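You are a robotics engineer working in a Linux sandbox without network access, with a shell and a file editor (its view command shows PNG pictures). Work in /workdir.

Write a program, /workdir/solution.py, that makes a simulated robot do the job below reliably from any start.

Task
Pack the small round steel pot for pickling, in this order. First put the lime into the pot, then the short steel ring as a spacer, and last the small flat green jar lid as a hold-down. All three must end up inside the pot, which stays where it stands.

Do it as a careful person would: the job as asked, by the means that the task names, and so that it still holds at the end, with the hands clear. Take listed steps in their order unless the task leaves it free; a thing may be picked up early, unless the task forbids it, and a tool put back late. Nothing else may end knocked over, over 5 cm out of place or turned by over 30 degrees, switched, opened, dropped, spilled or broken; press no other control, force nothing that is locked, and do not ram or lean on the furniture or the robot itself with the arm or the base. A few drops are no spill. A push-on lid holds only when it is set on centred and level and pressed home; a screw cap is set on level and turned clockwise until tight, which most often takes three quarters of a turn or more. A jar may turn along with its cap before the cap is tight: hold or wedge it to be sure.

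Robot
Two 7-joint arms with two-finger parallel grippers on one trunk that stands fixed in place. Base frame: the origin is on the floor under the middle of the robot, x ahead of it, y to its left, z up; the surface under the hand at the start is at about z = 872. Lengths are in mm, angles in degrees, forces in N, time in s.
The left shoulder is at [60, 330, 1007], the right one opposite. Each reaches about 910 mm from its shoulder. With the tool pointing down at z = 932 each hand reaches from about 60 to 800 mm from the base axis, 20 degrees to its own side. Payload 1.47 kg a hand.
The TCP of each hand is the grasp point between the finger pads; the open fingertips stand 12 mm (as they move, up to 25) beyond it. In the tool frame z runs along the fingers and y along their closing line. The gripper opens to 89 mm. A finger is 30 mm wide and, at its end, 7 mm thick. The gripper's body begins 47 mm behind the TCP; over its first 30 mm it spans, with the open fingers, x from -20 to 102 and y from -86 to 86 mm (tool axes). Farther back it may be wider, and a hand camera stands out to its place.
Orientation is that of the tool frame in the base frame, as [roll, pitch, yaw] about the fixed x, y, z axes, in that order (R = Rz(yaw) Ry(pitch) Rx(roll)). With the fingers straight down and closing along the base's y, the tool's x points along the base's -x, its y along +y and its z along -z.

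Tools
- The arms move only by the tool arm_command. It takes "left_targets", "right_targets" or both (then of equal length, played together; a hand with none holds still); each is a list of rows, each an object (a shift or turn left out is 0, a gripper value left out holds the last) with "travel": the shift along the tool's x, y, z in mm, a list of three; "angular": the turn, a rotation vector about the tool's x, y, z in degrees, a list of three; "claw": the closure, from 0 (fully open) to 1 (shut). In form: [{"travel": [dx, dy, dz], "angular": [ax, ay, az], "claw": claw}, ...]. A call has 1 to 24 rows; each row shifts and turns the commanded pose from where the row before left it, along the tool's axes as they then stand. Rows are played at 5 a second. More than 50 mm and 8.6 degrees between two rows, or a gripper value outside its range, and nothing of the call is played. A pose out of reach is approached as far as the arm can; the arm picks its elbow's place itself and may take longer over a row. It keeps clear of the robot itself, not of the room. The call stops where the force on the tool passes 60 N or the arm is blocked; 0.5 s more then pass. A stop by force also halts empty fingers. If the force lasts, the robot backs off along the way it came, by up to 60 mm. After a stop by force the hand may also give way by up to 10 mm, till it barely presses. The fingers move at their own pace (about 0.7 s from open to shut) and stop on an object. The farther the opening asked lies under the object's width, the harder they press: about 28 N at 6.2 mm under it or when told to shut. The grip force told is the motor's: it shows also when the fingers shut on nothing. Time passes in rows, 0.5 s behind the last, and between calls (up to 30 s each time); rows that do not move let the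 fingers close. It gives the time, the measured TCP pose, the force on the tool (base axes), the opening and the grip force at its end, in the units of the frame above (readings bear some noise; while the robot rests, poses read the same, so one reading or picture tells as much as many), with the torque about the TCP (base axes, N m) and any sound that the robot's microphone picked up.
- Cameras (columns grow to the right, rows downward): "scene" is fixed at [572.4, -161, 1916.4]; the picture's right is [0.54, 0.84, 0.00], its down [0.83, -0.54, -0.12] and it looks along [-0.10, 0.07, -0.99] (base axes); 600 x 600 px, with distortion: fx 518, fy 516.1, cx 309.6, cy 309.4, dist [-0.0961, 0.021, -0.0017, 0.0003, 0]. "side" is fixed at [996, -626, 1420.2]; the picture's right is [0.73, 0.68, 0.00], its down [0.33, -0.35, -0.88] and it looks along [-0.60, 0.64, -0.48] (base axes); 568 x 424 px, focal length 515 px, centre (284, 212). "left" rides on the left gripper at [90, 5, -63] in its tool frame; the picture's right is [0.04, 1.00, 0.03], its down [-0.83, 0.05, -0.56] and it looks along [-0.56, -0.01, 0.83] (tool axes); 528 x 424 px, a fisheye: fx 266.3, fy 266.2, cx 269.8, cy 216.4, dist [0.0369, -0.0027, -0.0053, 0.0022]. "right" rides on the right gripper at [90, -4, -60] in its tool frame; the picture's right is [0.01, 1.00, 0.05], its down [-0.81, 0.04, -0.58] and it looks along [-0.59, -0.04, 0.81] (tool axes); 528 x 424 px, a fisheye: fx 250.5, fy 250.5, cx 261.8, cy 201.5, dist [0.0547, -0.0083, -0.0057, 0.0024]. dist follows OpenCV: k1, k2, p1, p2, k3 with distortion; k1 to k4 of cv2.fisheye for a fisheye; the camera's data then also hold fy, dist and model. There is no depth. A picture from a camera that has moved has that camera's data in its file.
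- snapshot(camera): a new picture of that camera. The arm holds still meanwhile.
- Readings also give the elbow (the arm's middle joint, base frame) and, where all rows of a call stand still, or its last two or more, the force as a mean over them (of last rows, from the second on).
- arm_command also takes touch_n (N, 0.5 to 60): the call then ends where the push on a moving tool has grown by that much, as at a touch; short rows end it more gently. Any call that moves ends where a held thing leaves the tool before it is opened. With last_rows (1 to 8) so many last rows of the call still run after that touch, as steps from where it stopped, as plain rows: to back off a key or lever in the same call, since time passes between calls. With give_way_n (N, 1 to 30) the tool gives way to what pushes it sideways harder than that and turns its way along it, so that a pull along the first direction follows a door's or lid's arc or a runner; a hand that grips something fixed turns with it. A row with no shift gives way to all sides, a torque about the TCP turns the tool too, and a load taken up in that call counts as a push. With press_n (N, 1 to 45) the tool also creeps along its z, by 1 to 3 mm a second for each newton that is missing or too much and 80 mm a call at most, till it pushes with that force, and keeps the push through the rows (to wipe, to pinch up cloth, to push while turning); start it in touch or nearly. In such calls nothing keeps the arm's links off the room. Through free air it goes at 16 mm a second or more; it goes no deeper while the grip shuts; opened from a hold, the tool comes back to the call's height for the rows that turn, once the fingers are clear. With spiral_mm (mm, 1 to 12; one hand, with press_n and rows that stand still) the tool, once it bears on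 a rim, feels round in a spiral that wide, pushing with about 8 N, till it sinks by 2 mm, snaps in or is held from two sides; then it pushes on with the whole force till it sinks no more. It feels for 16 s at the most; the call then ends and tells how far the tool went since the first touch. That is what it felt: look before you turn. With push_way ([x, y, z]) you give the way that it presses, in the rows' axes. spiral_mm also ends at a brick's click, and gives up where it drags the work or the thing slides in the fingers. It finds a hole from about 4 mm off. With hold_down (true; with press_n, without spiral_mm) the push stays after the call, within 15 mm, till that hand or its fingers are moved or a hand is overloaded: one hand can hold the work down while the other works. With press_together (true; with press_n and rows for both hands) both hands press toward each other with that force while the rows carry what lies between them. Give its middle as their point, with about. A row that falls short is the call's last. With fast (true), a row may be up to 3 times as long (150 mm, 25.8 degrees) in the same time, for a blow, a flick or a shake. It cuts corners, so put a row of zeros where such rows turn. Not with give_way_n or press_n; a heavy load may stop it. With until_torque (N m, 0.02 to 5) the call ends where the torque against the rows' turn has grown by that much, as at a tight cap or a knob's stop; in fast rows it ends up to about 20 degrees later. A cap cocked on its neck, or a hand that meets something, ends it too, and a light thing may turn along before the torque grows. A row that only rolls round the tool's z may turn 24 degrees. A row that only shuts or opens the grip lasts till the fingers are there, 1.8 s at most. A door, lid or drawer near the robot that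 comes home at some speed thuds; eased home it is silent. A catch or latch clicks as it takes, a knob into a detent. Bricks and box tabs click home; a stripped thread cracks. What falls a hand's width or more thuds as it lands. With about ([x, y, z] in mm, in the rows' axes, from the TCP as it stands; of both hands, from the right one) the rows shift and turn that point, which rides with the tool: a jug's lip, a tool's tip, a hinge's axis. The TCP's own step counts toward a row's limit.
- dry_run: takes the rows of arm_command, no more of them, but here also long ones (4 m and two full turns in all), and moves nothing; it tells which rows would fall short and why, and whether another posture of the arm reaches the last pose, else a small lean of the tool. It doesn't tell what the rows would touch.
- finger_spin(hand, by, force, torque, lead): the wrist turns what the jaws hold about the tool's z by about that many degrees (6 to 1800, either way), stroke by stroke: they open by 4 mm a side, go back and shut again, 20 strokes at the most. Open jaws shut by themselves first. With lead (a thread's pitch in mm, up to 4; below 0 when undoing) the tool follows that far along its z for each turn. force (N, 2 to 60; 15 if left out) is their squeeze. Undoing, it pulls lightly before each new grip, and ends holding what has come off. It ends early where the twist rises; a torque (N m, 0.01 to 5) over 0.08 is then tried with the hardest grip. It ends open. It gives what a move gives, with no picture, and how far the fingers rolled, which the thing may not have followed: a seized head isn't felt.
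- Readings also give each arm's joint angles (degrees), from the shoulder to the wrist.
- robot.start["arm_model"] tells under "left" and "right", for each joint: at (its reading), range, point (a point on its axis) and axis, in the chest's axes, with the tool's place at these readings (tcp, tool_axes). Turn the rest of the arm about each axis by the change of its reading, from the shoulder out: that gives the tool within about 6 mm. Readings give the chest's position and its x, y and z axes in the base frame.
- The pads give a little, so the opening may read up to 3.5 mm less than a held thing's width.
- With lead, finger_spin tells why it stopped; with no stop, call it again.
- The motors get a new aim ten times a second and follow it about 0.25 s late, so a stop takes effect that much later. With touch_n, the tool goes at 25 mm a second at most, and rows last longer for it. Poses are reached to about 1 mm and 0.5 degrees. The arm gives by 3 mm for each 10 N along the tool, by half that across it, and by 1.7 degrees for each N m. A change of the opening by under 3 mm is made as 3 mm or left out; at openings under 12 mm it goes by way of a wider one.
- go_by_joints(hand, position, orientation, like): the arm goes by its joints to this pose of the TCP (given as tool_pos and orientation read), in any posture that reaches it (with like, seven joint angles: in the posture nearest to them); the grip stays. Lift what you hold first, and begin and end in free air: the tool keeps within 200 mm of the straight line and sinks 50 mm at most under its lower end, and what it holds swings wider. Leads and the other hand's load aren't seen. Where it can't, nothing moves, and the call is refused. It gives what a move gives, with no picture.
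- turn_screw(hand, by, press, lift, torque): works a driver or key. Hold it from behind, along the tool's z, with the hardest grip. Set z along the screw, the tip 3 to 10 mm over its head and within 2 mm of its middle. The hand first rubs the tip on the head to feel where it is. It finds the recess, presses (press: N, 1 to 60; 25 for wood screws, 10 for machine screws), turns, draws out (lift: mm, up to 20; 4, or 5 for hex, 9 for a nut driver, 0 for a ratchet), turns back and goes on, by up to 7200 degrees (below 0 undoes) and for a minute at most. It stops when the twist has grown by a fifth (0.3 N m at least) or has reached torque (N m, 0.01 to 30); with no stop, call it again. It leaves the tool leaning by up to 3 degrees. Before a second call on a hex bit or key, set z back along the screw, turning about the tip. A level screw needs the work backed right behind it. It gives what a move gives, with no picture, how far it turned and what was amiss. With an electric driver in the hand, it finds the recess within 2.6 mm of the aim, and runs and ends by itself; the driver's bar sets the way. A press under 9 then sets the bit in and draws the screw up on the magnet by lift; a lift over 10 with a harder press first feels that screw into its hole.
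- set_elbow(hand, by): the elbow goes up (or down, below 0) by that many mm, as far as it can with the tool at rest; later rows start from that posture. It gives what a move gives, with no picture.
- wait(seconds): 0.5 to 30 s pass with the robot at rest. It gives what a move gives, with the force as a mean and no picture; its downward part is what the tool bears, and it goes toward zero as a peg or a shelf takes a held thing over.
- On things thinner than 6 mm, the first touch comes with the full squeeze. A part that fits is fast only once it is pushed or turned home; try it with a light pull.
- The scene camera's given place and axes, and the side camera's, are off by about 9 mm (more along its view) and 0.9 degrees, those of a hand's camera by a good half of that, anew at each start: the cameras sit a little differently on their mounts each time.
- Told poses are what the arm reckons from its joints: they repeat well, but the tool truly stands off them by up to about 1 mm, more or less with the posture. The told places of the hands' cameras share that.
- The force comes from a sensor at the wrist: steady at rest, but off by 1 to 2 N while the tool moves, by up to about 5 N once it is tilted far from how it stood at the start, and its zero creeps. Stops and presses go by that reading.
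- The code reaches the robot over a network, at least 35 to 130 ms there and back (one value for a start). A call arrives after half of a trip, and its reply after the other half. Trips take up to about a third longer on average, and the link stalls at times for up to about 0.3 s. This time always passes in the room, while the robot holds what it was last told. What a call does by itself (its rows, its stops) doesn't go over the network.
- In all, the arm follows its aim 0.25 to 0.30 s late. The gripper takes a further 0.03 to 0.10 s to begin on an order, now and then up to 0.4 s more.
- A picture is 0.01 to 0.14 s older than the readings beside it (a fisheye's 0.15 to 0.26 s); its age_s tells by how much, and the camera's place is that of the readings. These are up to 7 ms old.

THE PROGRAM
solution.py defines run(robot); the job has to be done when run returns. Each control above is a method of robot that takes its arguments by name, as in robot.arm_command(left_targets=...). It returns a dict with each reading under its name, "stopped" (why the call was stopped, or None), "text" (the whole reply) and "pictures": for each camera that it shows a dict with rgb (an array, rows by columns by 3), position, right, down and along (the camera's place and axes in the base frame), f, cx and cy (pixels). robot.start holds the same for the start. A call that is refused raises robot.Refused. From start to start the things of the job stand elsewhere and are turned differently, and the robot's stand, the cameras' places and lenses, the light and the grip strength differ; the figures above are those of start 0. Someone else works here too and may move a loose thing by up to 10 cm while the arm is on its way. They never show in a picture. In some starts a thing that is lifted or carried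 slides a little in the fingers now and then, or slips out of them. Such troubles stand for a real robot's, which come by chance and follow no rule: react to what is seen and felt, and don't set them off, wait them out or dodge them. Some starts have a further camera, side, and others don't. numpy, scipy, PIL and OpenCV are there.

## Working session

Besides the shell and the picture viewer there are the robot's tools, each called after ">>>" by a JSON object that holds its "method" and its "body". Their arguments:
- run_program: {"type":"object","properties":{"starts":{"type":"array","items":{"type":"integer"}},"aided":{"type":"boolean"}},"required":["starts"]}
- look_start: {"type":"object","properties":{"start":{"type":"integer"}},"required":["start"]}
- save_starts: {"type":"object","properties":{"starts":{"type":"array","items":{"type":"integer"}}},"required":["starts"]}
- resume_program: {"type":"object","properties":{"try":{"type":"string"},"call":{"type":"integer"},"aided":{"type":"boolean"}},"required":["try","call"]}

Start 0 reads:
t: 0.0
left_tool_pos: [313.3, 65.8, 1244.1]
left_orientation: [180.0, 0.0, 179.9]
left_wrist_force: [0.0, 0.0, 0.0]
left_torque: [0.0, 0.0, 0.0]
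left_opening: 88.7
left_grasp_force: 0.1
left_joint angles: [39.9, -11.7, 5.0, 82.3, 1.1, 109.3, -134.9]
left_elbow: [50.9, 332.0, 1305.1]
right_tool_pos: [331.6, -208.2, 1167.3]
right_orientation: [180.0, 0.0, -180.0]
right_wrist_force: [0.0, 0.0, 0.0]
right_torque: [0.0, 0.0, 0.0]
right_opening: 88.7
right_grasp_force: 0.0
right_joint angles: [63.8, -35.4, -23.8, 111.5, -13.8, 101.3, -138.7]
right_elbow: [21.1, -457.0, 1274.1]
chest position: [-0.0, -0.2, 1007.0]
chest axes: [[1.0, -0.0004, 0.0], [0.0004, 1.0, 0.0], [0.0, 0.0, 1.0]]
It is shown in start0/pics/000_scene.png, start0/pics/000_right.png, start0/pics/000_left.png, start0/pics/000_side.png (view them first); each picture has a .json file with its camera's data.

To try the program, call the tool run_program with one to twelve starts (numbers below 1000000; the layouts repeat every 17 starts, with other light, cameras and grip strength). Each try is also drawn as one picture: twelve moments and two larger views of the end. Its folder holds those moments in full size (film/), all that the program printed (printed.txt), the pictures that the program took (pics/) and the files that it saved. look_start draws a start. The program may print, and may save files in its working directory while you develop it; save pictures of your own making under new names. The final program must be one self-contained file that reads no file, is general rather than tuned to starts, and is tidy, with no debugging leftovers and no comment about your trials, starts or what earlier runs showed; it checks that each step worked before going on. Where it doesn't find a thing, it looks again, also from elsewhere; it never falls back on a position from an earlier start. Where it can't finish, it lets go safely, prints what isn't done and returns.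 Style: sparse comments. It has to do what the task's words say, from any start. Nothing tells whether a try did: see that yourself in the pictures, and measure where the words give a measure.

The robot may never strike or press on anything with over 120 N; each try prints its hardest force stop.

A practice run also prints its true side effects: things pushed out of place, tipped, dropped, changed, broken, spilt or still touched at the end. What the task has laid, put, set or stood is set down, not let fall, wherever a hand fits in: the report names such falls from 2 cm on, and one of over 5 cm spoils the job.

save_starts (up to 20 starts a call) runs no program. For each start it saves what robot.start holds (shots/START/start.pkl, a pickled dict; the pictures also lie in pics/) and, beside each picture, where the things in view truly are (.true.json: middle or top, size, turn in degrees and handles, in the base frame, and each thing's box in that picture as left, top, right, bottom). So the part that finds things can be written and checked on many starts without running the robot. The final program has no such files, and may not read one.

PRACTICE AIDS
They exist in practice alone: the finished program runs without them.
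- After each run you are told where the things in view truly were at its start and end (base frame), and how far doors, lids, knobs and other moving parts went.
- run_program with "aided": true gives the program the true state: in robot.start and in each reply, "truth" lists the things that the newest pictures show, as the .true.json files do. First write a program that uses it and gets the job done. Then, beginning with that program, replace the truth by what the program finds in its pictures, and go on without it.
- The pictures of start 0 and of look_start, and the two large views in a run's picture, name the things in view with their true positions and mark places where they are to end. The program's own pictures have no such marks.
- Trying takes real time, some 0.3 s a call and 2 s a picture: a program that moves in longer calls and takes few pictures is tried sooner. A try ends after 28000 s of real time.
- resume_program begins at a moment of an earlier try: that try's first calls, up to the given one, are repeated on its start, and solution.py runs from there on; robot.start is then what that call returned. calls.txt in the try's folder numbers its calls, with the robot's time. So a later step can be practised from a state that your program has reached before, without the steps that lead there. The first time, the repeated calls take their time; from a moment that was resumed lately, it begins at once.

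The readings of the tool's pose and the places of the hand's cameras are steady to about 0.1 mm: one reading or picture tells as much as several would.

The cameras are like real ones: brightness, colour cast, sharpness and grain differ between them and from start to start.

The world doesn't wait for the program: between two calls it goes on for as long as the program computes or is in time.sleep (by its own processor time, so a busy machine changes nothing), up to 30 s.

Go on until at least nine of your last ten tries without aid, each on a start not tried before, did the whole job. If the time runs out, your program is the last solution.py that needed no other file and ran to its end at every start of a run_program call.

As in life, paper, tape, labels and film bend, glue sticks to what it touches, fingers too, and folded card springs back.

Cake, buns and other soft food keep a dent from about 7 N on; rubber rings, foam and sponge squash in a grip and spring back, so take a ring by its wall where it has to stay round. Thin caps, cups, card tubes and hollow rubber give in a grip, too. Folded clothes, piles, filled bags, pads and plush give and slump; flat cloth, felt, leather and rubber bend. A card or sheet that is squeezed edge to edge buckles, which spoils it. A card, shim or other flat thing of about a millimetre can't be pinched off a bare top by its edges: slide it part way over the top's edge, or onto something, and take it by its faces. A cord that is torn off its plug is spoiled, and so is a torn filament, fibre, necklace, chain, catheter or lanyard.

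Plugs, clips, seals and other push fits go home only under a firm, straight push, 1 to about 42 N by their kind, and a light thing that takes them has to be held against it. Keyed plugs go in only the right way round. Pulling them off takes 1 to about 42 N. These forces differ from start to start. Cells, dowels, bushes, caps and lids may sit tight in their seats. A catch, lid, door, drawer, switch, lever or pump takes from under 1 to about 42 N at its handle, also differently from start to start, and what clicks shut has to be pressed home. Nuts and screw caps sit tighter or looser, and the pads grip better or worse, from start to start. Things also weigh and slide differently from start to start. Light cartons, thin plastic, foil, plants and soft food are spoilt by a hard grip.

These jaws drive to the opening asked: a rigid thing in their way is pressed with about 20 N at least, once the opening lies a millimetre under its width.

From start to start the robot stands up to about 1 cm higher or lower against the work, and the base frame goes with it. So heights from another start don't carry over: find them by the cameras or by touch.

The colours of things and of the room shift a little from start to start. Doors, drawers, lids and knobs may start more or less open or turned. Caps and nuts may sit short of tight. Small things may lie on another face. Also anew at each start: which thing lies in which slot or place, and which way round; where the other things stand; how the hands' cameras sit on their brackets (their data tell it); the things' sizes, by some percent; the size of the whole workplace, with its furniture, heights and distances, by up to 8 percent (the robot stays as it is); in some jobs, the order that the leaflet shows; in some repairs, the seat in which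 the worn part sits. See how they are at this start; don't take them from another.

```bash
cd /workdir; ls -laR . | head -50; cat start0/pics/*.json
```

```text
.:
total 16
drwxr-xr-x  4 agent agent 4096 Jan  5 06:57 .
drwxr-xr-x 22 root  root  4096 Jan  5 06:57 ..
drwxr-xr-x  2 agent agent 4096 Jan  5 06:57 pics
drwxr-xr-x  3 agent agent 4096 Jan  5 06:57 start0

./pics:
total 8
drwxr-xr-x 2 agent agent 4096 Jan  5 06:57 .
drwxr-xr-x 4 agent agent 4096 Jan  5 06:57 ..

./start0:
total 12
drwxr-xr-x 3 agent agent 4096 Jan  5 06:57 .
drwxr-xr-x 4 agent agent 4096 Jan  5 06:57 ..
drwxr-xr-x 2 agent agent 4096 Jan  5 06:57 pics

./start0/pics:
total 1468
drwxr-xr-x 2 agent agent   4096 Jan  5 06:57 .
drwxr-xr-x 3 agent agent   4096 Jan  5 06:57 ..
-rw-r--r-- 1 agent agent    272 Jan  1  1970 000_left.json
-rw-r--r-- 1 agent agent 295857 Jan  1  1970 000_left.png
-rw-r--r-- 1 agent agent    276 Jan  1  1970 000_right.json
-rw-r--r-- 1 agent agent 331801 Jan  1  1970 000_right.png
-rw-r--r-- 1 agent agent    273 Jan  1  1970 000_scene.json
-rw-r--r-- 1 agent agent 441701 Jan  1  1970 000_scene.png
-rw-r--r-- 1 agent agent    196 Jan  1  1970 000_side.json
-rw-r--r-- 1 agent agent 399419 Jan  1  1970 000_side.png
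{"position": [222.7, 70.7, 1307.3], "right": [-0.0362, 0.9987, -0.035], "down": [0.8253, 0.0497, 0.5625], "along": [0.5635, -0.0086, -0.826], "f": 266.3, "cx": 269.8, "cy": 216.4, "fy": 266.2, "dist": [0.0369, -0.0027, -0.0053, 0.0022], "model": "fisheye", "age_s": 0.156}{"position": [242.4, -212.0, 1227.6], "right": [-0.0137, 0.9984, -0.0537], "down": [0.8104, 0.0425, 0.5843], "along": [0.5857, -0.0355, -0.8097], "f": 250.5, "cx": 261.8, "cy": 201.5, "fy": 250.5, "dist": [0.0547, -0.0083, -0.0057, 0.0024], "model": "fisheye", "age_s": 0.224}{"position": [572.4, -161.0, 1916.4], "right": [0.5416, 0.8407, 0.0], "down": [0.8343, -0.5375, -0.1225], "along": [-0.103, 0.0663, -0.9925], "f": 518.0, "cx": 309.6, "cy": 309.4, "fy": 516.1, "dist": [-0.0961, 0.021, -0.0017, 0.0003, 0], "model": "radial", "age_s": 0.118}{"position": [996.0, -626.0, 1420.2], "right": [0.7315, 0.6818, 0.0], "down": [0.3277, -0.3516, -0.8769], "along": [-0.5979, 0.6415, -0.4807], "f": 515.2, "cx": 284.0, "cy": 212.0, "age_s": 0.115}
```

View /workdir/start0/pics/000_scene.png

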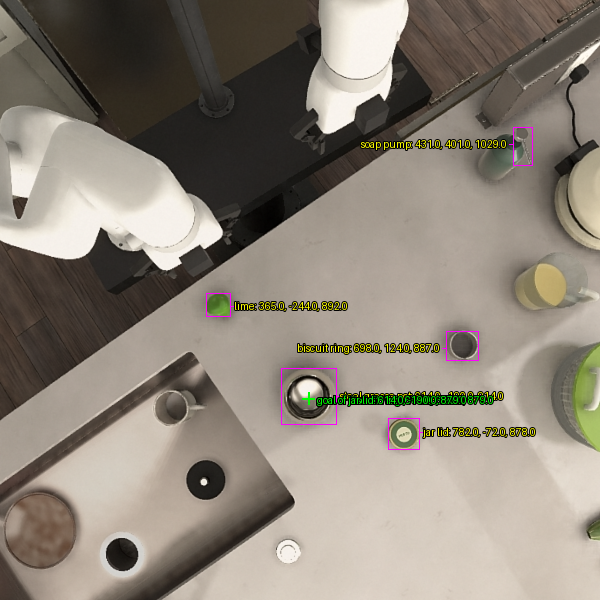

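View /workdir/start0/pics/000_right.png

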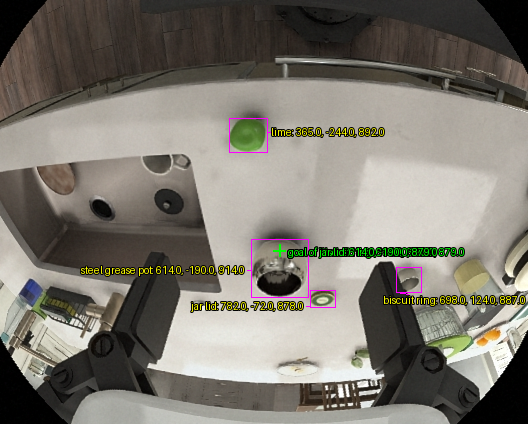

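View /workdir/start0/pics/000_left.png

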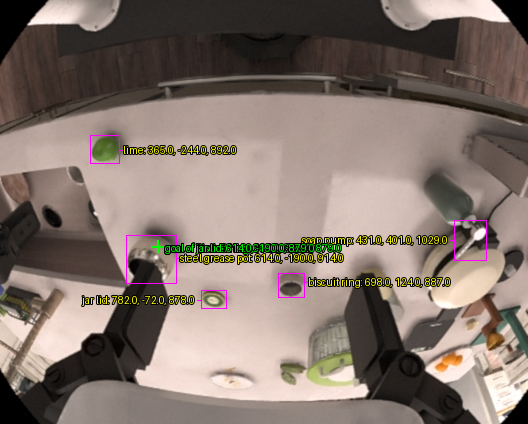

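View /workdir/start0/pics/000_side.png

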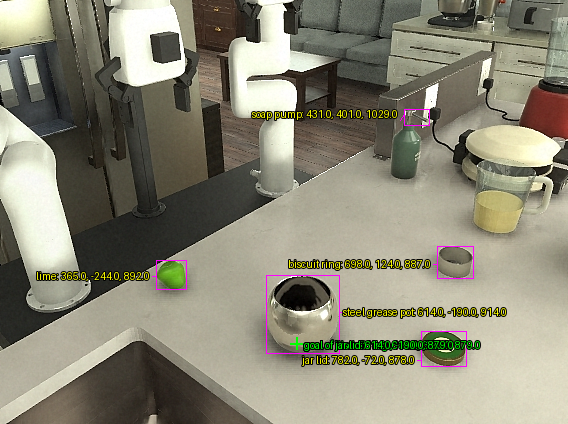

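>>> {"method": "save_starts", "body": {"starts": [0,1,2,3,4,5,6,7,8,9,10,11,12,13,14,15,16,17,18,19]}}

```text
shots/0: start.pkl, pics/000_scene.true.json, pics/000_right.true.json, pics/000_left.true.json, pics/000_side.true.json
shots/1: start.pkl, pics/000_scene.true.json, pics/000_right.true.json, pics/000_left.true.json, pics/000_side.true.json
shots/2: start.pkl, pics/000_scene.true.json, pics/000_right.true.json, pics/000_left.true.json, pics/000_side.true.json
shots/3: start.pkl, pics/000_scene.true.json, pics/000_right.true.json, pics/000_left.true.json, pics/000_side.true.json
shots/4: start.pkl, pics/000_scene.true.json, pics/000_right.true.json, pics/000_left.true.json, pics/000_side.true.json
shots/5: start.pkl, pics/000_scene.true.json, pics/000_right.true.json, pics/000_left.true.json, pics/000_side.true.json
shots/6: start.pkl, pics/000_scene.true.json, pics/000_right.true.json, pics/000_left.true.json, pics/000_side.true.json
shots/7: start.pkl, pics/000_scene.true.json, pics/000_right.true.json, pics/000_left.true.json, pics/000_side.true.json
shots/8: start.pkl, pics/000_scene.true.json, pics/000_right.true.json, pics/000_left.true.json, pics/000_side.true.json
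shots/9: start.pkl, pics/000_scene.true.json, pics/000_right.true.json, pics/000_left.true.json, pics/000_side.true.json
shots/10: start.pkl, pics/000_scene.true.json, pics/000_right.true.json, pics/000_left.true.json, pics/000_side.true.json
shots/11: start.pkl, pics/000_scene.true.json, pics/000_right.true.json, pics/000_left.true.json, pics/000_side.true.json
shots/12: start.pkl, pics/000_scene.true.json, pics/000_right.true.json, pics/000_left.true.json, pics/000_side.true.json
shots/13: start.pkl, pics/000_scene.true.json, pics/000_right.true.json, pics/000_left.true.json, pics/000_side.true.json
shots/14: start.pkl, pics/000_scene.true.json, pics/000_right.true.json, pics/000_left.true.json, pics/000_side.true.json
shots/15: start.pkl, pics/000_scene.true.json, pics/000_right.true.json, pics/000_left.true.json, pics/000_side.true.json
shots/16: start.pkl, pics/000_scene.true.json, pics/000_right.true.json, pics/000_left.true.json, pics/000_side.true.json
shots/17: start.pkl, pics/000_scene.true.json, pics/000_right.true.json, pics/000_left.true.json, pics/000_side.true.json
shots/18: start.pkl, pics/000_scene.true.json, pics/000_right.true.json, pics/000_left.true.json, pics/000_side.true.json
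shots/19: start.pkl, pics/000_scene.true.json, pics/000_right.true.json, pics/000_left.true.json, pics/000_side.true.json
```

```bash
cd /workdir; ls shots/0 shots/0/pics; cat shots/0/pics/000_scene.true.json; python3 -c "
import pickle
d=pickle.load(open('shots/0/start.pkl','rb'))
for k,v in d.items():
    if k=='pictures':
        for c,p in v.items(): print(c,{a:(b if a!='rgb' else b.shape) for a,b in p.items()})
    else: print(k,':',v)
"; nproc; free -g; python3 -V; pip list 2>/dev/null
```

```text
shots/0:
pics
start.pkl

shots/0/pics:
000_left.json
000_left.png
000_left.true.json
000_right.json
000_right.png
000_right.true.json
000_scene.json
000_scene.png
000_scene.true.json
000_side.json
000_side.png
000_side.true.json
{"time_s": 0.0, "things": [{"name": "lime", "centre": [365.0, -244.0, 892.0], "size": [49.0, 49.0, 46.0], "yaw": -124.0, "tilt": 18, "foot_top_z": [860.0, 925.0], "box": [206, 293, 230, 316]}, {"name": "steel grease pot", "centre": [614.0, -190.0, 914.0], "size": [106.0, 101.0, 84.0], "yaw": -153.0, "tilt": 0, "foot_top_z": [872.0, 956.0], "box": [281, 368, 336, 424]}, {"name": "biscuit ring", "centre": [698.0, 124.0, 887.0], "size": [57.0, 54.0, 29.0], "yaw": 166.0, "tilt": 0, "foot_top_z": [872.0, 901.0], "box": [446, 331, 478, 360]}, {"name": "jar lid", "centre": [782.0, -72.0, 878.0], "size": [61.0, 61.0, 10.0], "yaw": 75.0, "tilt": 0, "foot_top_z": [872.0, 883.0], "box": [388, 418, 419, 449]}, {"name": "soap pump", "centre": [431.0, 401.0, 1029.0], "handles": [[420.0, 404.0, 1035.0]], "moves": "slides", "axis": [0.0, 0.0, -1.0], "now": -0.0, "shut_open": [0.0, 15.0], "box": [513, 127, 532, 165]}]}stopped : None
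text : t: 0.0
left_tool_pos: [313.3, 65.8, 1244.1]
left_orientation: [180.0, 0.0, 179.9]
left_wrist_force: [0.0, 0.0, 0.0]
left_torque: [0.0, 0.0, 0.0]
left_opening: 88.7
left_grasp_force: 0.1
left_joint angles: [39.9, -11.7, 5.0, 82.3, 1.1, 109.3, -134.9]
left_elbow: [50.9, 332.0, 1305.1]
right_tool_pos: [331.6, -208.2, 1167.3]
right_orientation: [180.0, 0.0, -180.0]
right_wrist_force: [0.0, 0.0, 0.0]
right_torque: [0.0, 0.0, 0.0]
right_opening: 88.7
right_grasp_force: 0.0
right_joint angles: [63.8, -35.4, -23.8, 111.5, -13.8, 101.3, -138.7]
right_elbow: [21.1, -457.0, 1274.1]
chest position: [-0.0, -0.2, 1007.0]
chest axes: [[1.0, -0.0004, 0.0], [0.0004, 1.0, 0.0], [0.0, 0.0, 1.0]]
t : 0.0
left_tool_pos : [313.3, 65.8, 1244.1]
left_orientation : [180.0, 0.0, 179.9]
left_wrist_force : [0.0, 0.0, 0.0]
left_torque : [0.0, 0.0, 0.0]
left_opening : 88.7
left_grasp_force : 0.1
left_joint angles : [39.9, -11.7, 5.0, 82.3, 1.1, 109.3, -134.9]
left_elbow : [50.9, 332.0, 1305.1]
right_tool_pos : [331.6, -208.2, 1167.3]
right_orientation : [180.0, 0.0, -180.0]
right_wrist_force : [0.0, 0.0, 0.0]
right_torque : [0.0, 0.0, 0.0]
right_opening : 88.7
right_grasp_force : 0.0
right_joint angles : [63.8, -35.4, -23.8, 111.5, -13.8, 101.3, -138.7]
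right_elbow : [21.1, -457.0, 1274.1]
chest position : [-0.0, -0.2, 1007.0]
chest axes : [[1.0, -0.0004, 0.0], [0.0004, 1.0, 0.0], [0.0, 0.0, 1.0]]
scene {'position': array([ 572.4, -161. , 1916.4]), 'right': array([0.5416, 0.8407, 0.    ]), 'down': array([ 0.8343, -0.5375, -0.1225]), 'along': array([-0.103 ,  0.0663, -0.9925]), 'f': 518.0, 'cx': 309.6, 'cy': 309.4, 'fy': 516.1, 'dist': array([-0.0961,  0.021 , -0.0017,  0.0003,  0.    ]), 'model': 'radial', 'age_s': 0.118, 'rgb': (600, 600, 3)}
right {'position': array([ 242.4, -212. , 1227.6]), 'right': array([-0.0137,  0.9984, -0.0537]), 'down': array([0.8104, 0.0425, 0.5843]), 'along': array([ 0.5857, -0.0355, -0.8097]), 'f': 250.5, 'cx': 261.8, 'cy': 201.5, 'fy': 250.5, 'dist': array([ 0.0547, -0.0083, -0.0057,  0.0024]), 'model': 'fisheye', 'age_s': 0.224, 'rgb': (424, 528, 3)}
left {'position': array([ 222.7,   70.7, 1307.3]), 'right': array([-0.0362,  0.9987, -0.035 ]), 'down': array([0.8253, 0.0497, 0.5625]), 'along': array([ 0.5635, -0.0086, -0.826 ]), 'f': 266.3, 'cx': 269.8, 'cy': 216.4, 'fy': 266.2, 'dist': array([ 0.0369, -0.0027, -0.0053,  0.0022]), 'model': 'fisheye', 'age_s': 0.156, 'rgb': (424, 528, 3)}
side {'position': array([ 996. , -626. , 1420.2]), 'right': array([0.7315, 0.6818, 0.    ]), 'down': array([ 0.3277, -0.3516, -0.8769]), 'along': array([-0.5979,  0.6415, -0.4807]), 'f': 515.2, 'cx': 284.0, 'cy': 212.0, 'age_s': 0.115, 'rgb': (424, 568, 3)}
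arm_model : {'left': {'at': [39.93, -11.66, 4.97, 82.3, 1.06, 109.33, -134.89], 'range': [[-175.0, 175.0], [-116.0, 118.0], [-175.0, 175.0], [-3.0, 181.0], [-175.0, 175.0], [-95.0, 178.0], [-175.0, 175.0]], 'point': [[60.0, 330.0, 0.0], [60.0, 330.0, 0.0], [14.6, 368.0, 287.0], [51.0, 331.6, 297.5], [259.8, 119.7, 483.9], [259.8, 119.7, 483.9], [313.4, 65.8, 386.9]], 'axis': [[0.0, 0.0, -1.0], [0.6418, 0.7669, 0.0], [0.155, -0.1297, -0.9794], [0.7044, 0.7095, 0.0175], [-0.6656, 0.669, -0.3308], [0.7089, 0.7053, 0.0], [0.0002, -0.0002, 1.0]], 'slides': [False, False, False, False, False, False, False], 'tcp': [313.4, 65.8, 237.1], 'tool_axes': [[-1.0, 0.0006, 0.0002], [0.0006, 1.0, 0.0002], [-0.0002, 0.0002, -1.0]]}, 'right': {'at': [63.79, -35.4, -23.79, 111.48, -13.75, 101.27, -138.69], 'range': [[-175.0, 175.0], [-116.0, 118.0], [-175.0, 175.0], [-3.0, 181.0], [-175.0, 175.0], [-95.0, 178.0], [-175.0, 175.0]], 'point': [[60.0, -330.0, 0.0], [60.0, -330.0, 0.0], [-15.0, -482.3, 238.8], [21.3, -456.5, 266.7], [274.9, -258.3, 407.2], [274.9, -258.3, 407.2], [331.9, -208.2, 310.2]], 'axis': [[0.0, 0.0, 1.0], [-0.8972, 0.4416, 0.0], [-0.2558, -0.5197, 0.8151], [-0.6758, 0.6991, 0.2336], [0.7369, 0.6473, 0.1948], [-0.66, 0.7513, 0.0005], [-0.0008, -0.0001, -1.0]], 'slides': [False, False, False, False, False, False, False], 'tcp': [331.8, -208.2, 160.4], 'tool_axes': [[-1.0, 0.0002, 0.0008], [0.0002, 1.0, -0.0001], [-0.0008, -0.0001, -1.0]]}}
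2
               total        used        free      shared  buff/cache   available
Mem:               3           0           3           0           0           3
Swap:              0           0           0
Python 3.13.15
```

```bash
cd /workdir; python3 -c "
import cv2,numpy,scipy,PIL;print(cv2.__version__,numpy.__version__,scipy.__version__)
import importlib
for m in ['torch','sklearn','matplotlib','skimage','numba','jax']:
    try: importlib.import_module(m);print(m,'ok')
    except Exception as e: print(m,'no')
"; which gcc g++ cc; cat > tools.py <<'E'
import pickle,json,glob,numpy as np,cv2
def load(s): return pickle.load(open(f'shots/{s}/start.pkl','rb'))
def truth(s):
    out={}
    for f in glob.glob(f'shots/{s}/pics/*.true.json'):
        for t in json.load(open(f))['things']: out[t['name']]=t
    return out
E
python3 -c "
from tools import *
for s in range(20):
    d=load(s);T=truth(s)
    print(s,list(d['pictures']),d['left_tool_pos'],d['left_orientation'],d['right_tool_pos'],d['right_orientation'],d['pictures']['scene']['position'],d['pictures']['scene']['rgb'].shape,d['pictures']['left']['rgb'].shape)
    for n,t in T.items():
        print('    ',n,t['centre'],t.get('size'),t.get('yaw'),t.get('tilt'),t.get('foot_top_z'))
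"
```

```text
4.12.0 2.3.5 1.16.1
torch no
sklearn no
matplotlib no
skimage no
numba no
jax no
0 ['scene', 'right', 'left', 'side'] [313.3, 65.8, 1244.1] [180.0, 0.0, 179.9] [331.6, -208.2, 1167.3] [180.0, 0.0, -180.0] [ 572.4 -161.  1916.4] (600, 600, 3) (424, 528, 3)
     lime [365.0, -244.0, 892.0] [49.0, 49.0, 46.0] -124.0 18 [860.0, 925.0]
     steel grease pot [614.0, -190.0, 914.0] [106.0, 101.0, 84.0] -153.0 0 [872.0, 956.0]
     biscuit ring [698.0, 124.0, 887.0] [57.0, 54.0, 29.0] 166.0 0 [872.0, 901.0]
     jar lid [782.0, -72.0, 878.0] [61.0, 61.0, 10.0] 75.0 0 [872.0, 883.0]
     soap pump [431.0, 401.0, 1029.0] None None None None
1 ['scene', 'right', 'left', 'side'] [353.2, 168.2, 1215.0] [179.8, 0.0, -179.9] [345.7, -184.2, 1231.9] [180.0, 0.0, 180.0] [ 503.  -244.5 1904.8] (600, 600, 3) (424, 528, 3)
     lime [468.0, -15.0, 892.0] [50.0, 50.0, 46.0] 165.0 18 [860.0, 925.0]
     steel grease pot [711.0, -115.0, 914.0] [107.0, 102.0, 84.0] 161.0 0 [872.0, 956.0]
     biscuit ring [422.0, 127.0, 887.0] [57.0, 55.0, 29.0] -173.0 0 [872.0, 901.0]
     jar lid [819.0, -118.0, 877.0] [61.0, 61.0, 11.0] 90.0 0 [872.0, 883.0]
     soap pump [551.0, 383.0, 1030.0] None None None None
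     hand soap dispenser [547.0, 393.0, 937.0] [65.0, 65.0, 129.0] 43.0 0 [872.0, 1001.0]
2 ['scene', 'right', 'left', 'side'] [256.4, 191.3, 1321.9] [180.0, 0.0, 179.9] [401.1, -539.6, 1268.0] [-180.0, -0.1, 179.9] [ 689.   -87.8 2130.8] (600, 600, 3) (424, 528, 3)
     lime [791.0, 84.0, 1005.0] [56.0, 56.0, 52.0] -147.0 18 [969.0, 1042.0]
     steel grease pot [595.0, 110.0, 1030.0] [120.0, 114.0, 94.0] -92.0 0 [983.0, 1077.0]
     biscuit ring [478.0, 224.0, 999.0] [64.0, 61.0, 32.0] 112.0 0 [983.0, 1015.0]
     jar lid [914.0, 148.0, 989.0] [69.0, 69.0, 12.0] 78.0 0 [983.0, 995.0]
3 ['scene', 'right', 'left', 'side'] [346.0, 182.8, 1210.0] [-179.9, 0.1, 179.9] [360.1, -153.7, 1219.4] [-180.0, 0.0, 180.0] [ 631.9   50.  1867.9] (600, 600, 3) (424, 528, 3)
     lime [580.0, 32.0, 881.0] [49.0, 49.0, 45.0] -51.0 18 [850.0, 913.0]
     steel grease pot [608.0, -97.0, 903.0] [105.0, 100.0, 82.0] 90.0 0 [862.0, 944.0]
     biscuit ring [478.0, 167.0, 876.0] [56.0, 53.0, 28.0] -176.0 0 [862.0, 890.0]
     jar lid [780.0, -37.0, 867.0] [60.0, 60.0, 10.0] 75.0 0 [862.0, 872.0]
     soap pump [427.0, 481.0, 1016.0] None None None None
     hand soap dispenser [419.0, 487.0, 925.0] [64.0, 64.0, 126.0] 76.0 0 [862.0, 988.0]
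4 ['scene', 'right', 'left', 'side'] [381.5, 90.2, 1167.0] [-180.0, 0.1, -180.0] [301.2, -249.7, 1244.7] [179.9, 0.1, -180.0] [ 676.   -54.8 1817.8] (600, 600, 3) (424, 528, 3)
     lime [469.0, -4.0, 891.0] [49.0, 49.0, 45.0] 122.0 18 [858.0, 923.0]
     steel grease pot [543.0, -235.0, 912.0] [106.0, 101.0, 83.0] -40.0 0 [871.0, 954.0]
     biscuit ring [545.0, -115.0, 885.0] [57.0, 54.0, 28.0] 52.0 0 [871.0, 899.0]
     jar lid [696.0, -146.0, 876.0] [61.0, 61.0, 10.0] 87.0 0 [871.0, 881.0]
     soap pump [498.0, 324.0, 1027.0] None None None None
     hand soap dispenser [496.0, 334.0, 935.0] [64.0, 64.0, 128.0] 30.0 0 [871.0, 998.0]
     batter jug [646.0, 318.0, 929.0] [143.0, 96.0, 117.0] 46.0 0 [871.0, 988.0]
5 ['scene', 'right', 'left', 'side'] [377.6, 105.6, 1227.7] [-180.0, 0.0, 180.0] [344.6, -187.0, 1251.6] [179.8, 0.1, -179.9] [ 630.6  -23.5 1946.9] (600, 600, 3) (424, 528, 3)
     lime [385.0, -123.0, 906.0] [51.0, 51.0, 47.0] 146.0 11 [876.0, 936.0]
     steel grease pot [574.0, -69.0, 928.0] [109.0, 103.0, 86.0] 129.0 0 [886.0, 971.0]
     biscuit ring [430.0, 57.0, 900.0] [58.0, 55.0, 29.0] 90.0 0 [886.0, 915.0]
     jar lid [800.0, -109.0, 891.0] [62.0, 62.0, 11.0] 105.0 0 [886.0, 896.0]
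     soap pump [415.0, 364.0, 1046.0] None None None None
     hand soap dispenser [406.0, 358.0, 951.0] [66.0, 66.0, 131.0] 141.0 0 [886.0, 1017.0]
6 ['scene', 'right', 'left', 'side'] [363.3, 145.9, 1214.8] [-180.0, 0.0, 180.0] [331.3, -207.8, 1238.2] [-180.0, 0.1, 179.9] [ 299.9  -67.2 1943. ] (600, 600, 3) (424, 528, 3)
     lime [467.0, -259.0, 885.0] [49.0, 49.0, 45.0] 99.0 18 [853.0, 917.0]
     steel grease pot [612.0, -39.0, 907.0] [105.0, 100.0, 83.0] 73.0 0 [865.0, 948.0]
     biscuit ring [286.0, 153.0, 879.0] [56.0, 54.0, 28.0] 66.0 0 [865.0, 894.0]
     jar lid [728.0, -54.0, 870.0] [60.0, 60.0, 10.0] 77.0 0 [865.0, 876.0]
     soap pump [419.0, 405.0, 1020.0] None None None None
     hand soap dispenser [409.0, 409.0, 929.0] [64.0, 64.0, 127.0] 89.0 0 [865.0, 992.0]
     batter jug [646.0, 332.0, 923.0] [142.0, 95.0, 116.0] -20.0 0 [865.0, 981.0]
7 ['scene', 'right', 'left', 'side'] [308.8, 83.2, 1283.6] [180.0, 0.0, 179.9] [327.6, -214.6, 1262.2] [-179.9, 0.0, 179.9] [ 911.2  -50.6 2008.3] (600, 600, 3) (424, 528, 3)
     lime [582.0, -302.0, 999.0] [56.0, 56.0, 52.0] 93.0 11 [966.0, 1032.0]
     steel grease pot [608.0, -67.0, 1024.0] [121.0, 115.0, 95.0] -36.0 0 [977.0, 1072.0]
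     biscuit ring [481.0, 119.0, 993.0] [65.0, 62.0, 32.0] 135.0 0 [977.0, 1009.0]
     jar lid [924.0, -148.0, 983.0] [69.0, 69.0, 12.0] 93.0 0 [977.0, 989.0]
     dishwasher start button [398.0, -258.0, 849.0] None None None None
     dishwasher program dial [409.0, 42.0, 856.0] None None None None
8 ['scene', 'right', 'left', 'side'] [354.0, 166.6, 1232.8] [-180.0, 0.0, 179.9] [375.4, -111.7, 1236.7] [-180.0, 0.0, 179.9] [ 630.3  -58.9 1866.6] (600, 600, 3) (424, 528, 3)
     lime [726.0, -193.0, 910.0] [50.0, 50.0, 46.0] 37.0 18 [878.0, 943.0]
     steel grease pot [565.0, 65.0, 933.0] [108.0, 103.0, 85.0] 92.0 0 [890.0, 975.0]
     biscuit ring [691.0, 163.0, 905.0] [58.0, 55.0, 29.0] -3.0 0 [890.0, 919.0]
     jar lid [811.0, 6.0, 895.0] [62.0, 62.0, 11.0] 88.0 0 [890.0, 901.0]
     soap pump [481.0, 501.0, 1050.0] None None None None
9 ['scene', 'right', 'left', 'side'] [309.2, 83.8, 1254.0] [179.9, 0.0, -180.0] [273.2, -168.0, 1303.7] [-180.0, 0.0, 179.9] [ 729.9 -448.7 2011.6] (600, 600, 3) (424, 528, 3)
     lime [455.0, -315.0, 992.0] [56.0, 56.0, 51.0] -138.0 18 [955.0, 1028.0]
     steel grease pot [799.0, -66.0, 1016.0] [120.0, 114.0, 94.0] 71.0 0 [969.0, 1063.0]
     biscuit ring [685.0, -18.0, 985.0] [64.0, 61.0, 32.0] 178.0 0 [969.0, 1001.0]
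     jar lid [936.0, -243.0, 975.0] [69.0, 69.0, 12.0] 92.0 0 [969.0, 981.0]
     soap pump [632.0, 232.0, 1146.0] None None None None
     hand soap dispenser [620.0, 235.0, 1041.0] [73.0, 73.0, 145.0] 97.0 0 [969.0, 1114.0]
10 ['scene', 'right', 'left', 'side'] [416.5, 202.6, 1155.0] [179.9, 0.0, 179.9] [360.4, -153.5, 1239.9] [-180.0, 0.0, 179.9] [ 304.7   25.6 1909.7] (600, 600, 3) (424, 528, 3)
     lime [317.0, -171.0, 880.0] [49.0, 49.0, 45.0] 120.0 18 [848.0, 912.0]
     steel grease pot [571.0, -58.0, 902.0] [106.0, 101.0, 83.0] 21.0 0 [861.0, 944.0]
     biscuit ring [398.0, 167.0, 875.0] [57.0, 54.0, 28.0] -138.0 0 [861.0, 889.0]
     jar lid [739.0, 4.0, 866.0] [60.0, 60.0, 10.0] 89.0 0 [861.0, 871.0]
     soap pump [445.0, 514.0, 1016.0] None None None None
     hand soap dispenser [435.0, 510.0, 924.0] [64.0, 64.0, 127.0] 130.0 0 [861.0, 988.0]
     batter jug [704.0, 452.0, 918.0] [140.0, 93.0, 114.0] 28.0 0 [861.0, 975.0]
11 ['scene', 'right', 'left', 'side'] [340.3, 193.3, 1192.1] [-179.9, 0.2, 179.9] [360.1, -153.5, 1230.1] [-180.0, 0.0, 180.0] [ 371.3  157.3 1884.5] (600, 600, 3) (424, 528, 3)
     lime [555.0, 47.0, 875.0] [48.0, 48.0, 45.0] 83.0 18 [844.0, 907.0]
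     steel grease pot [579.0, -61.0, 897.0] [104.0, 99.0, 82.0] -90.0 0 [856.0, 938.0]
     biscuit ring [418.0, 113.0, 870.0] [56.0, 53.0, 28.0] 47.0 0 [856.0, 884.0]
     jar lid [847.0, 0.0, 861.0] [59.0, 59.0, 10.0] 88.0 0 [856.0, 866.0]
     dishwasher program dial [397.0, 191.0, 752.0] None None None None
12 ['scene', 'right', 'left', 'side'] [379.2, 100.3, 1157.8] [180.0, 0.0, 180.0] [361.1, -152.0, 1224.0] [180.0, 0.0, 180.0] [ 624.6 -124.2 1818.5] (600, 600, 3) (424, 528, 3)
     lime [615.0, -165.0, 867.0] [49.0, 49.0, 45.0] -30.0 16 [836.0, 898.0]
     steel grease pot [721.0, -145.0, 889.0] [105.0, 100.0, 82.0] -101.0 0 [848.0, 930.0]
     biscuit ring [680.0, 86.0, 862.0] [56.0, 53.0, 28.0] -28.0 0 [848.0, 876.0]
     jar lid [847.0, -16.0, 853.0] [60.0, 60.0, 10.0] 87.0 0 [848.0, 858.0]
     dishwasher program dial [408.0, 153.0, 743.0] None None None None
13 ['scene', 'right', 'left', 'side'] [348.2, 179.1, 1255.9] [180.0, 0.0, -180.0] [301.0, -108.3, 1282.6] [-179.9, -0.1, -179.9] [ 690.3   92.3 1926. ] (600, 600, 3) (424, 528, 3)
     lime [294.0, 20.0, 906.0] [50.0, 50.0, 46.0] -123.0 18 [873.0, 939.0]
     steel grease pot [593.0, -21.0, 928.0] [108.0, 103.0, 85.0] 75.0 0 [886.0, 971.0]
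     biscuit ring [646.0, 145.0, 900.0] [58.0, 55.0, 29.0] 41.0 0 [886.0, 915.0]
     jar lid [747.0, -61.0, 891.0] [62.0, 62.0, 11.0] 83.0 0 [886.0, 896.0]
     soap pump [408.0, 491.0, 1045.0] None None None None
     hand soap dispenser [400.0, 484.0, 951.0] [66.0, 66.0, 130.0] 149.0 0 [886.0, 1016.0]
14 ['scene', 'right', 'left', 'side'] [390.4, 29.5, 1290.0] [180.0, 0.0, 180.0] [182.7, -597.4, 1268.5] [-179.9, 0.1, -180.0] [ 591.8  -35.  2097.1] (600, 600, 3) (424, 528, 3)
     lime [695.0, -489.0, 1006.0] [55.0, 55.0, 51.0] 137.0 11 [973.0, 1039.0]
     steel grease pot [798.0, -335.0, 1031.0] [119.0, 114.0, 94.0] 16.0 0 [984.0, 1077.0]
     biscuit ring [859.0, -221.0, 1000.0] [64.0, 61.0, 32.0] -172.0 0 [984.0, 1016.0]
     jar lid [931.0, -300.0, 989.0] [68.0, 68.0, 12.0] 90.0 0 [984.0, 995.0]
     soap pump [644.0, 324.0, 1159.0] None None None None
     dishwasher program dial [422.0, -94.0, 864.0] None None None None
15 ['scene', 'right', 'left', 'side'] [372.8, 119.9, 1247.3] [180.0, 0.0, -179.9] [372.2, -120.5, 1236.6] [180.0, 0.0, 180.0] [ 506.5   87.9 1919.1] (600, 600, 3) (424, 528, 3)
     lime [349.0, -51.0, 879.0] [49.0, 49.0, 46.0] 49.0 11 [850.0, 908.0]
     steel grease pot [589.0, -40.0, 901.0] [106.0, 101.0, 83.0] -140.0 0 [859.0, 942.0]
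     biscuit ring [701.0, 102.0, 873.0] [57.0, 54.0, 28.0] -70.0 0 [859.0, 887.0]
     jar lid [788.0, 6.0, 864.0] [61.0, 61.0, 10.0] 99.0 0 [859.0, 869.0]
     soap pump [475.0, 421.0, 1015.0] None None None None
16 ['scene', 'right', 'left', 'side'] [359.1, 156.0, 1239.5] [180.0, 0.0, 180.0] [335.4, -202.5, 1239.3] [179.9, 0.0, 179.9] [ 902.1 -108.7 1929.5] (600, 600, 3) (424, 528, 3)
     lime [528.0, -226.0, 978.0] [55.0, 55.0, 50.0] -158.0 11 [946.0, 1010.0]
     steel grease pot [732.0, -30.0, 1002.0] [118.0, 112.0, 92.0] 88.0 0 [956.0, 1048.0]
     biscuit ring [759.0, 83.0, 972.0] [63.0, 60.0, 32.0] 113.0 0 [956.0, 988.0]
     jar lid [890.0, -34.0, 962.0] [67.0, 67.0, 12.0] 89.0 0 [956.0, 968.0]
     soap pump [547.0, 491.0, 1129.0] None None None None
     dishwasher program dial [373.0, 134.0, 838.0] None None None None
     hand soap dispenser [536.0, 496.0, 1027.0] [71.0, 71.0, 142.0] 84.0 0 [956.0, 1098.0]
17 ['scene', 'right', 'left', 'side'] [379.1, 100.0, 1235.9] [180.0, 0.0, 180.0] [320.3, -224.8, 1224.6] [-179.9, 0.1, 179.9] [ 700.4 -191.2 1885.7] (600, 600, 3) (424, 528, 3)
     lime [366.0, -241.0, 892.0] [49.0, 49.0, 46.0] -124.0 11 [863.0, 921.0]
     steel grease pot [614.0, -190.0, 914.0] [106.0, 101.0, 84.0] -153.0 0 [872.0, 956.0]
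     biscuit ring [698.0, 124.0, 887.0] [57.0, 54.0, 29.0] 166.0 0 [872.0, 901.0]
     jar lid [782.0, -72.0, 878.0] [61.0, 61.0, 10.0] 75.0 0 [872.0, 883.0]
     soap pump [431.0, 401.0, 1029.0] None None None None
     hand soap dispenser [420.0, 404.0, 937.0] [65.0, 65.0, 128.0] 92.0 0 [872.0, 1001.0]
18 ['scene', 'right', 'left', 'side'] [373.4, 117.3, 1186.9] [-180.0, 0.1, 179.9] [353.1, -169.5, 1193.0] [-180.0, 0.0, 180.0] [ 532.6 -104.2 1932.1] (600, 600, 3) (424, 528, 3)
     lime [468.0, -15.0, 892.0] [50.0, 50.0, 46.0] 164.0 11 [863.0, 922.0]
     steel grease pot [711.0, -115.0, 914.0] [107.0, 102.0, 84.0] 161.0 0 [872.0, 956.0]
     biscuit ring [422.0, 127.0, 887.0] [57.0, 55.0, 29.0] -173.0 0 [872.0, 901.0]
     jar lid [819.0, -118.0, 877.0] [61.0, 61.0, 11.0] 90.0 0 [872.0, 883.0]
     soap pump [551.0, 383.0, 1030.0] None None None None
     hand soap dispenser [547.0, 393.0, 937.0] [65.0, 65.0, 129.0] 43.0 0 [872.0, 1001.0]
     dishwasher program dial [374.0, 75.0, 765.0] None None None None
     dishwasher start button [357.0, -190.0, 759.0] None None None None
19 ['scene', 'right', 'left', 'side'] [318.2, 227.9, 1268.1] [180.0, 0.0, 180.0] [310.4, -78.9, 1267.7] [-180.0, 0.0, -180.0] [ 805.3   25.9 2020.7] (600, 600, 3) (424, 528, 3)
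     lime [790.0, 84.0, 1005.0] [56.0, 56.0, 52.0] -147.0 18 [969.0, 1042.0]
     steel grease pot [595.0, 110.0, 1030.0] [120.0, 114.0, 94.0] -92.0 0 [983.0, 1077.0]
     biscuit ring [478.0, 224.0, 999.0] [64.0, 61.0, 32.0] 112.0 0 [983.0, 1015.0]
     jar lid [914.0, 148.0, 989.0] [69.0, 69.0, 12.0] 78.0 0 [983.0, 995.0]
     dishwasher program dial [371.0, 257.0, 863.0] None None None None
     dishwasher power button [374.0, 320.0, 856.0] None None None Nonewhich: no gcc in (/usr/local/sbin:/usr/local/bin:/usr/sbin:/usr/bin:/sbin:/bin)
which: no g++ in (/usr/local/sbin:/usr/local/bin:/usr/sbin:/usr/bin:/sbin:/bin)
which: no cc in (/usr/local/sbin:/usr/local/bin:/usr/sbin:/usr/bin:/sbin:/bin)
```

```bash
cd /workdir; mkdir -p v; python3 -c "
from tools import *
for k in range(2):
    ims=[cv2.resize(load(s)['pictures']['scene']['rgb'],(600,600)) for s in range(k*9,k*9+9)]
    cv2.imwrite(f'v/sc{k}.png',np.vstack([np.hstack(ims[i*3:i*3+3]) for i in range(3)])[:,:,::-1])
"
```

```text
(no output)
```

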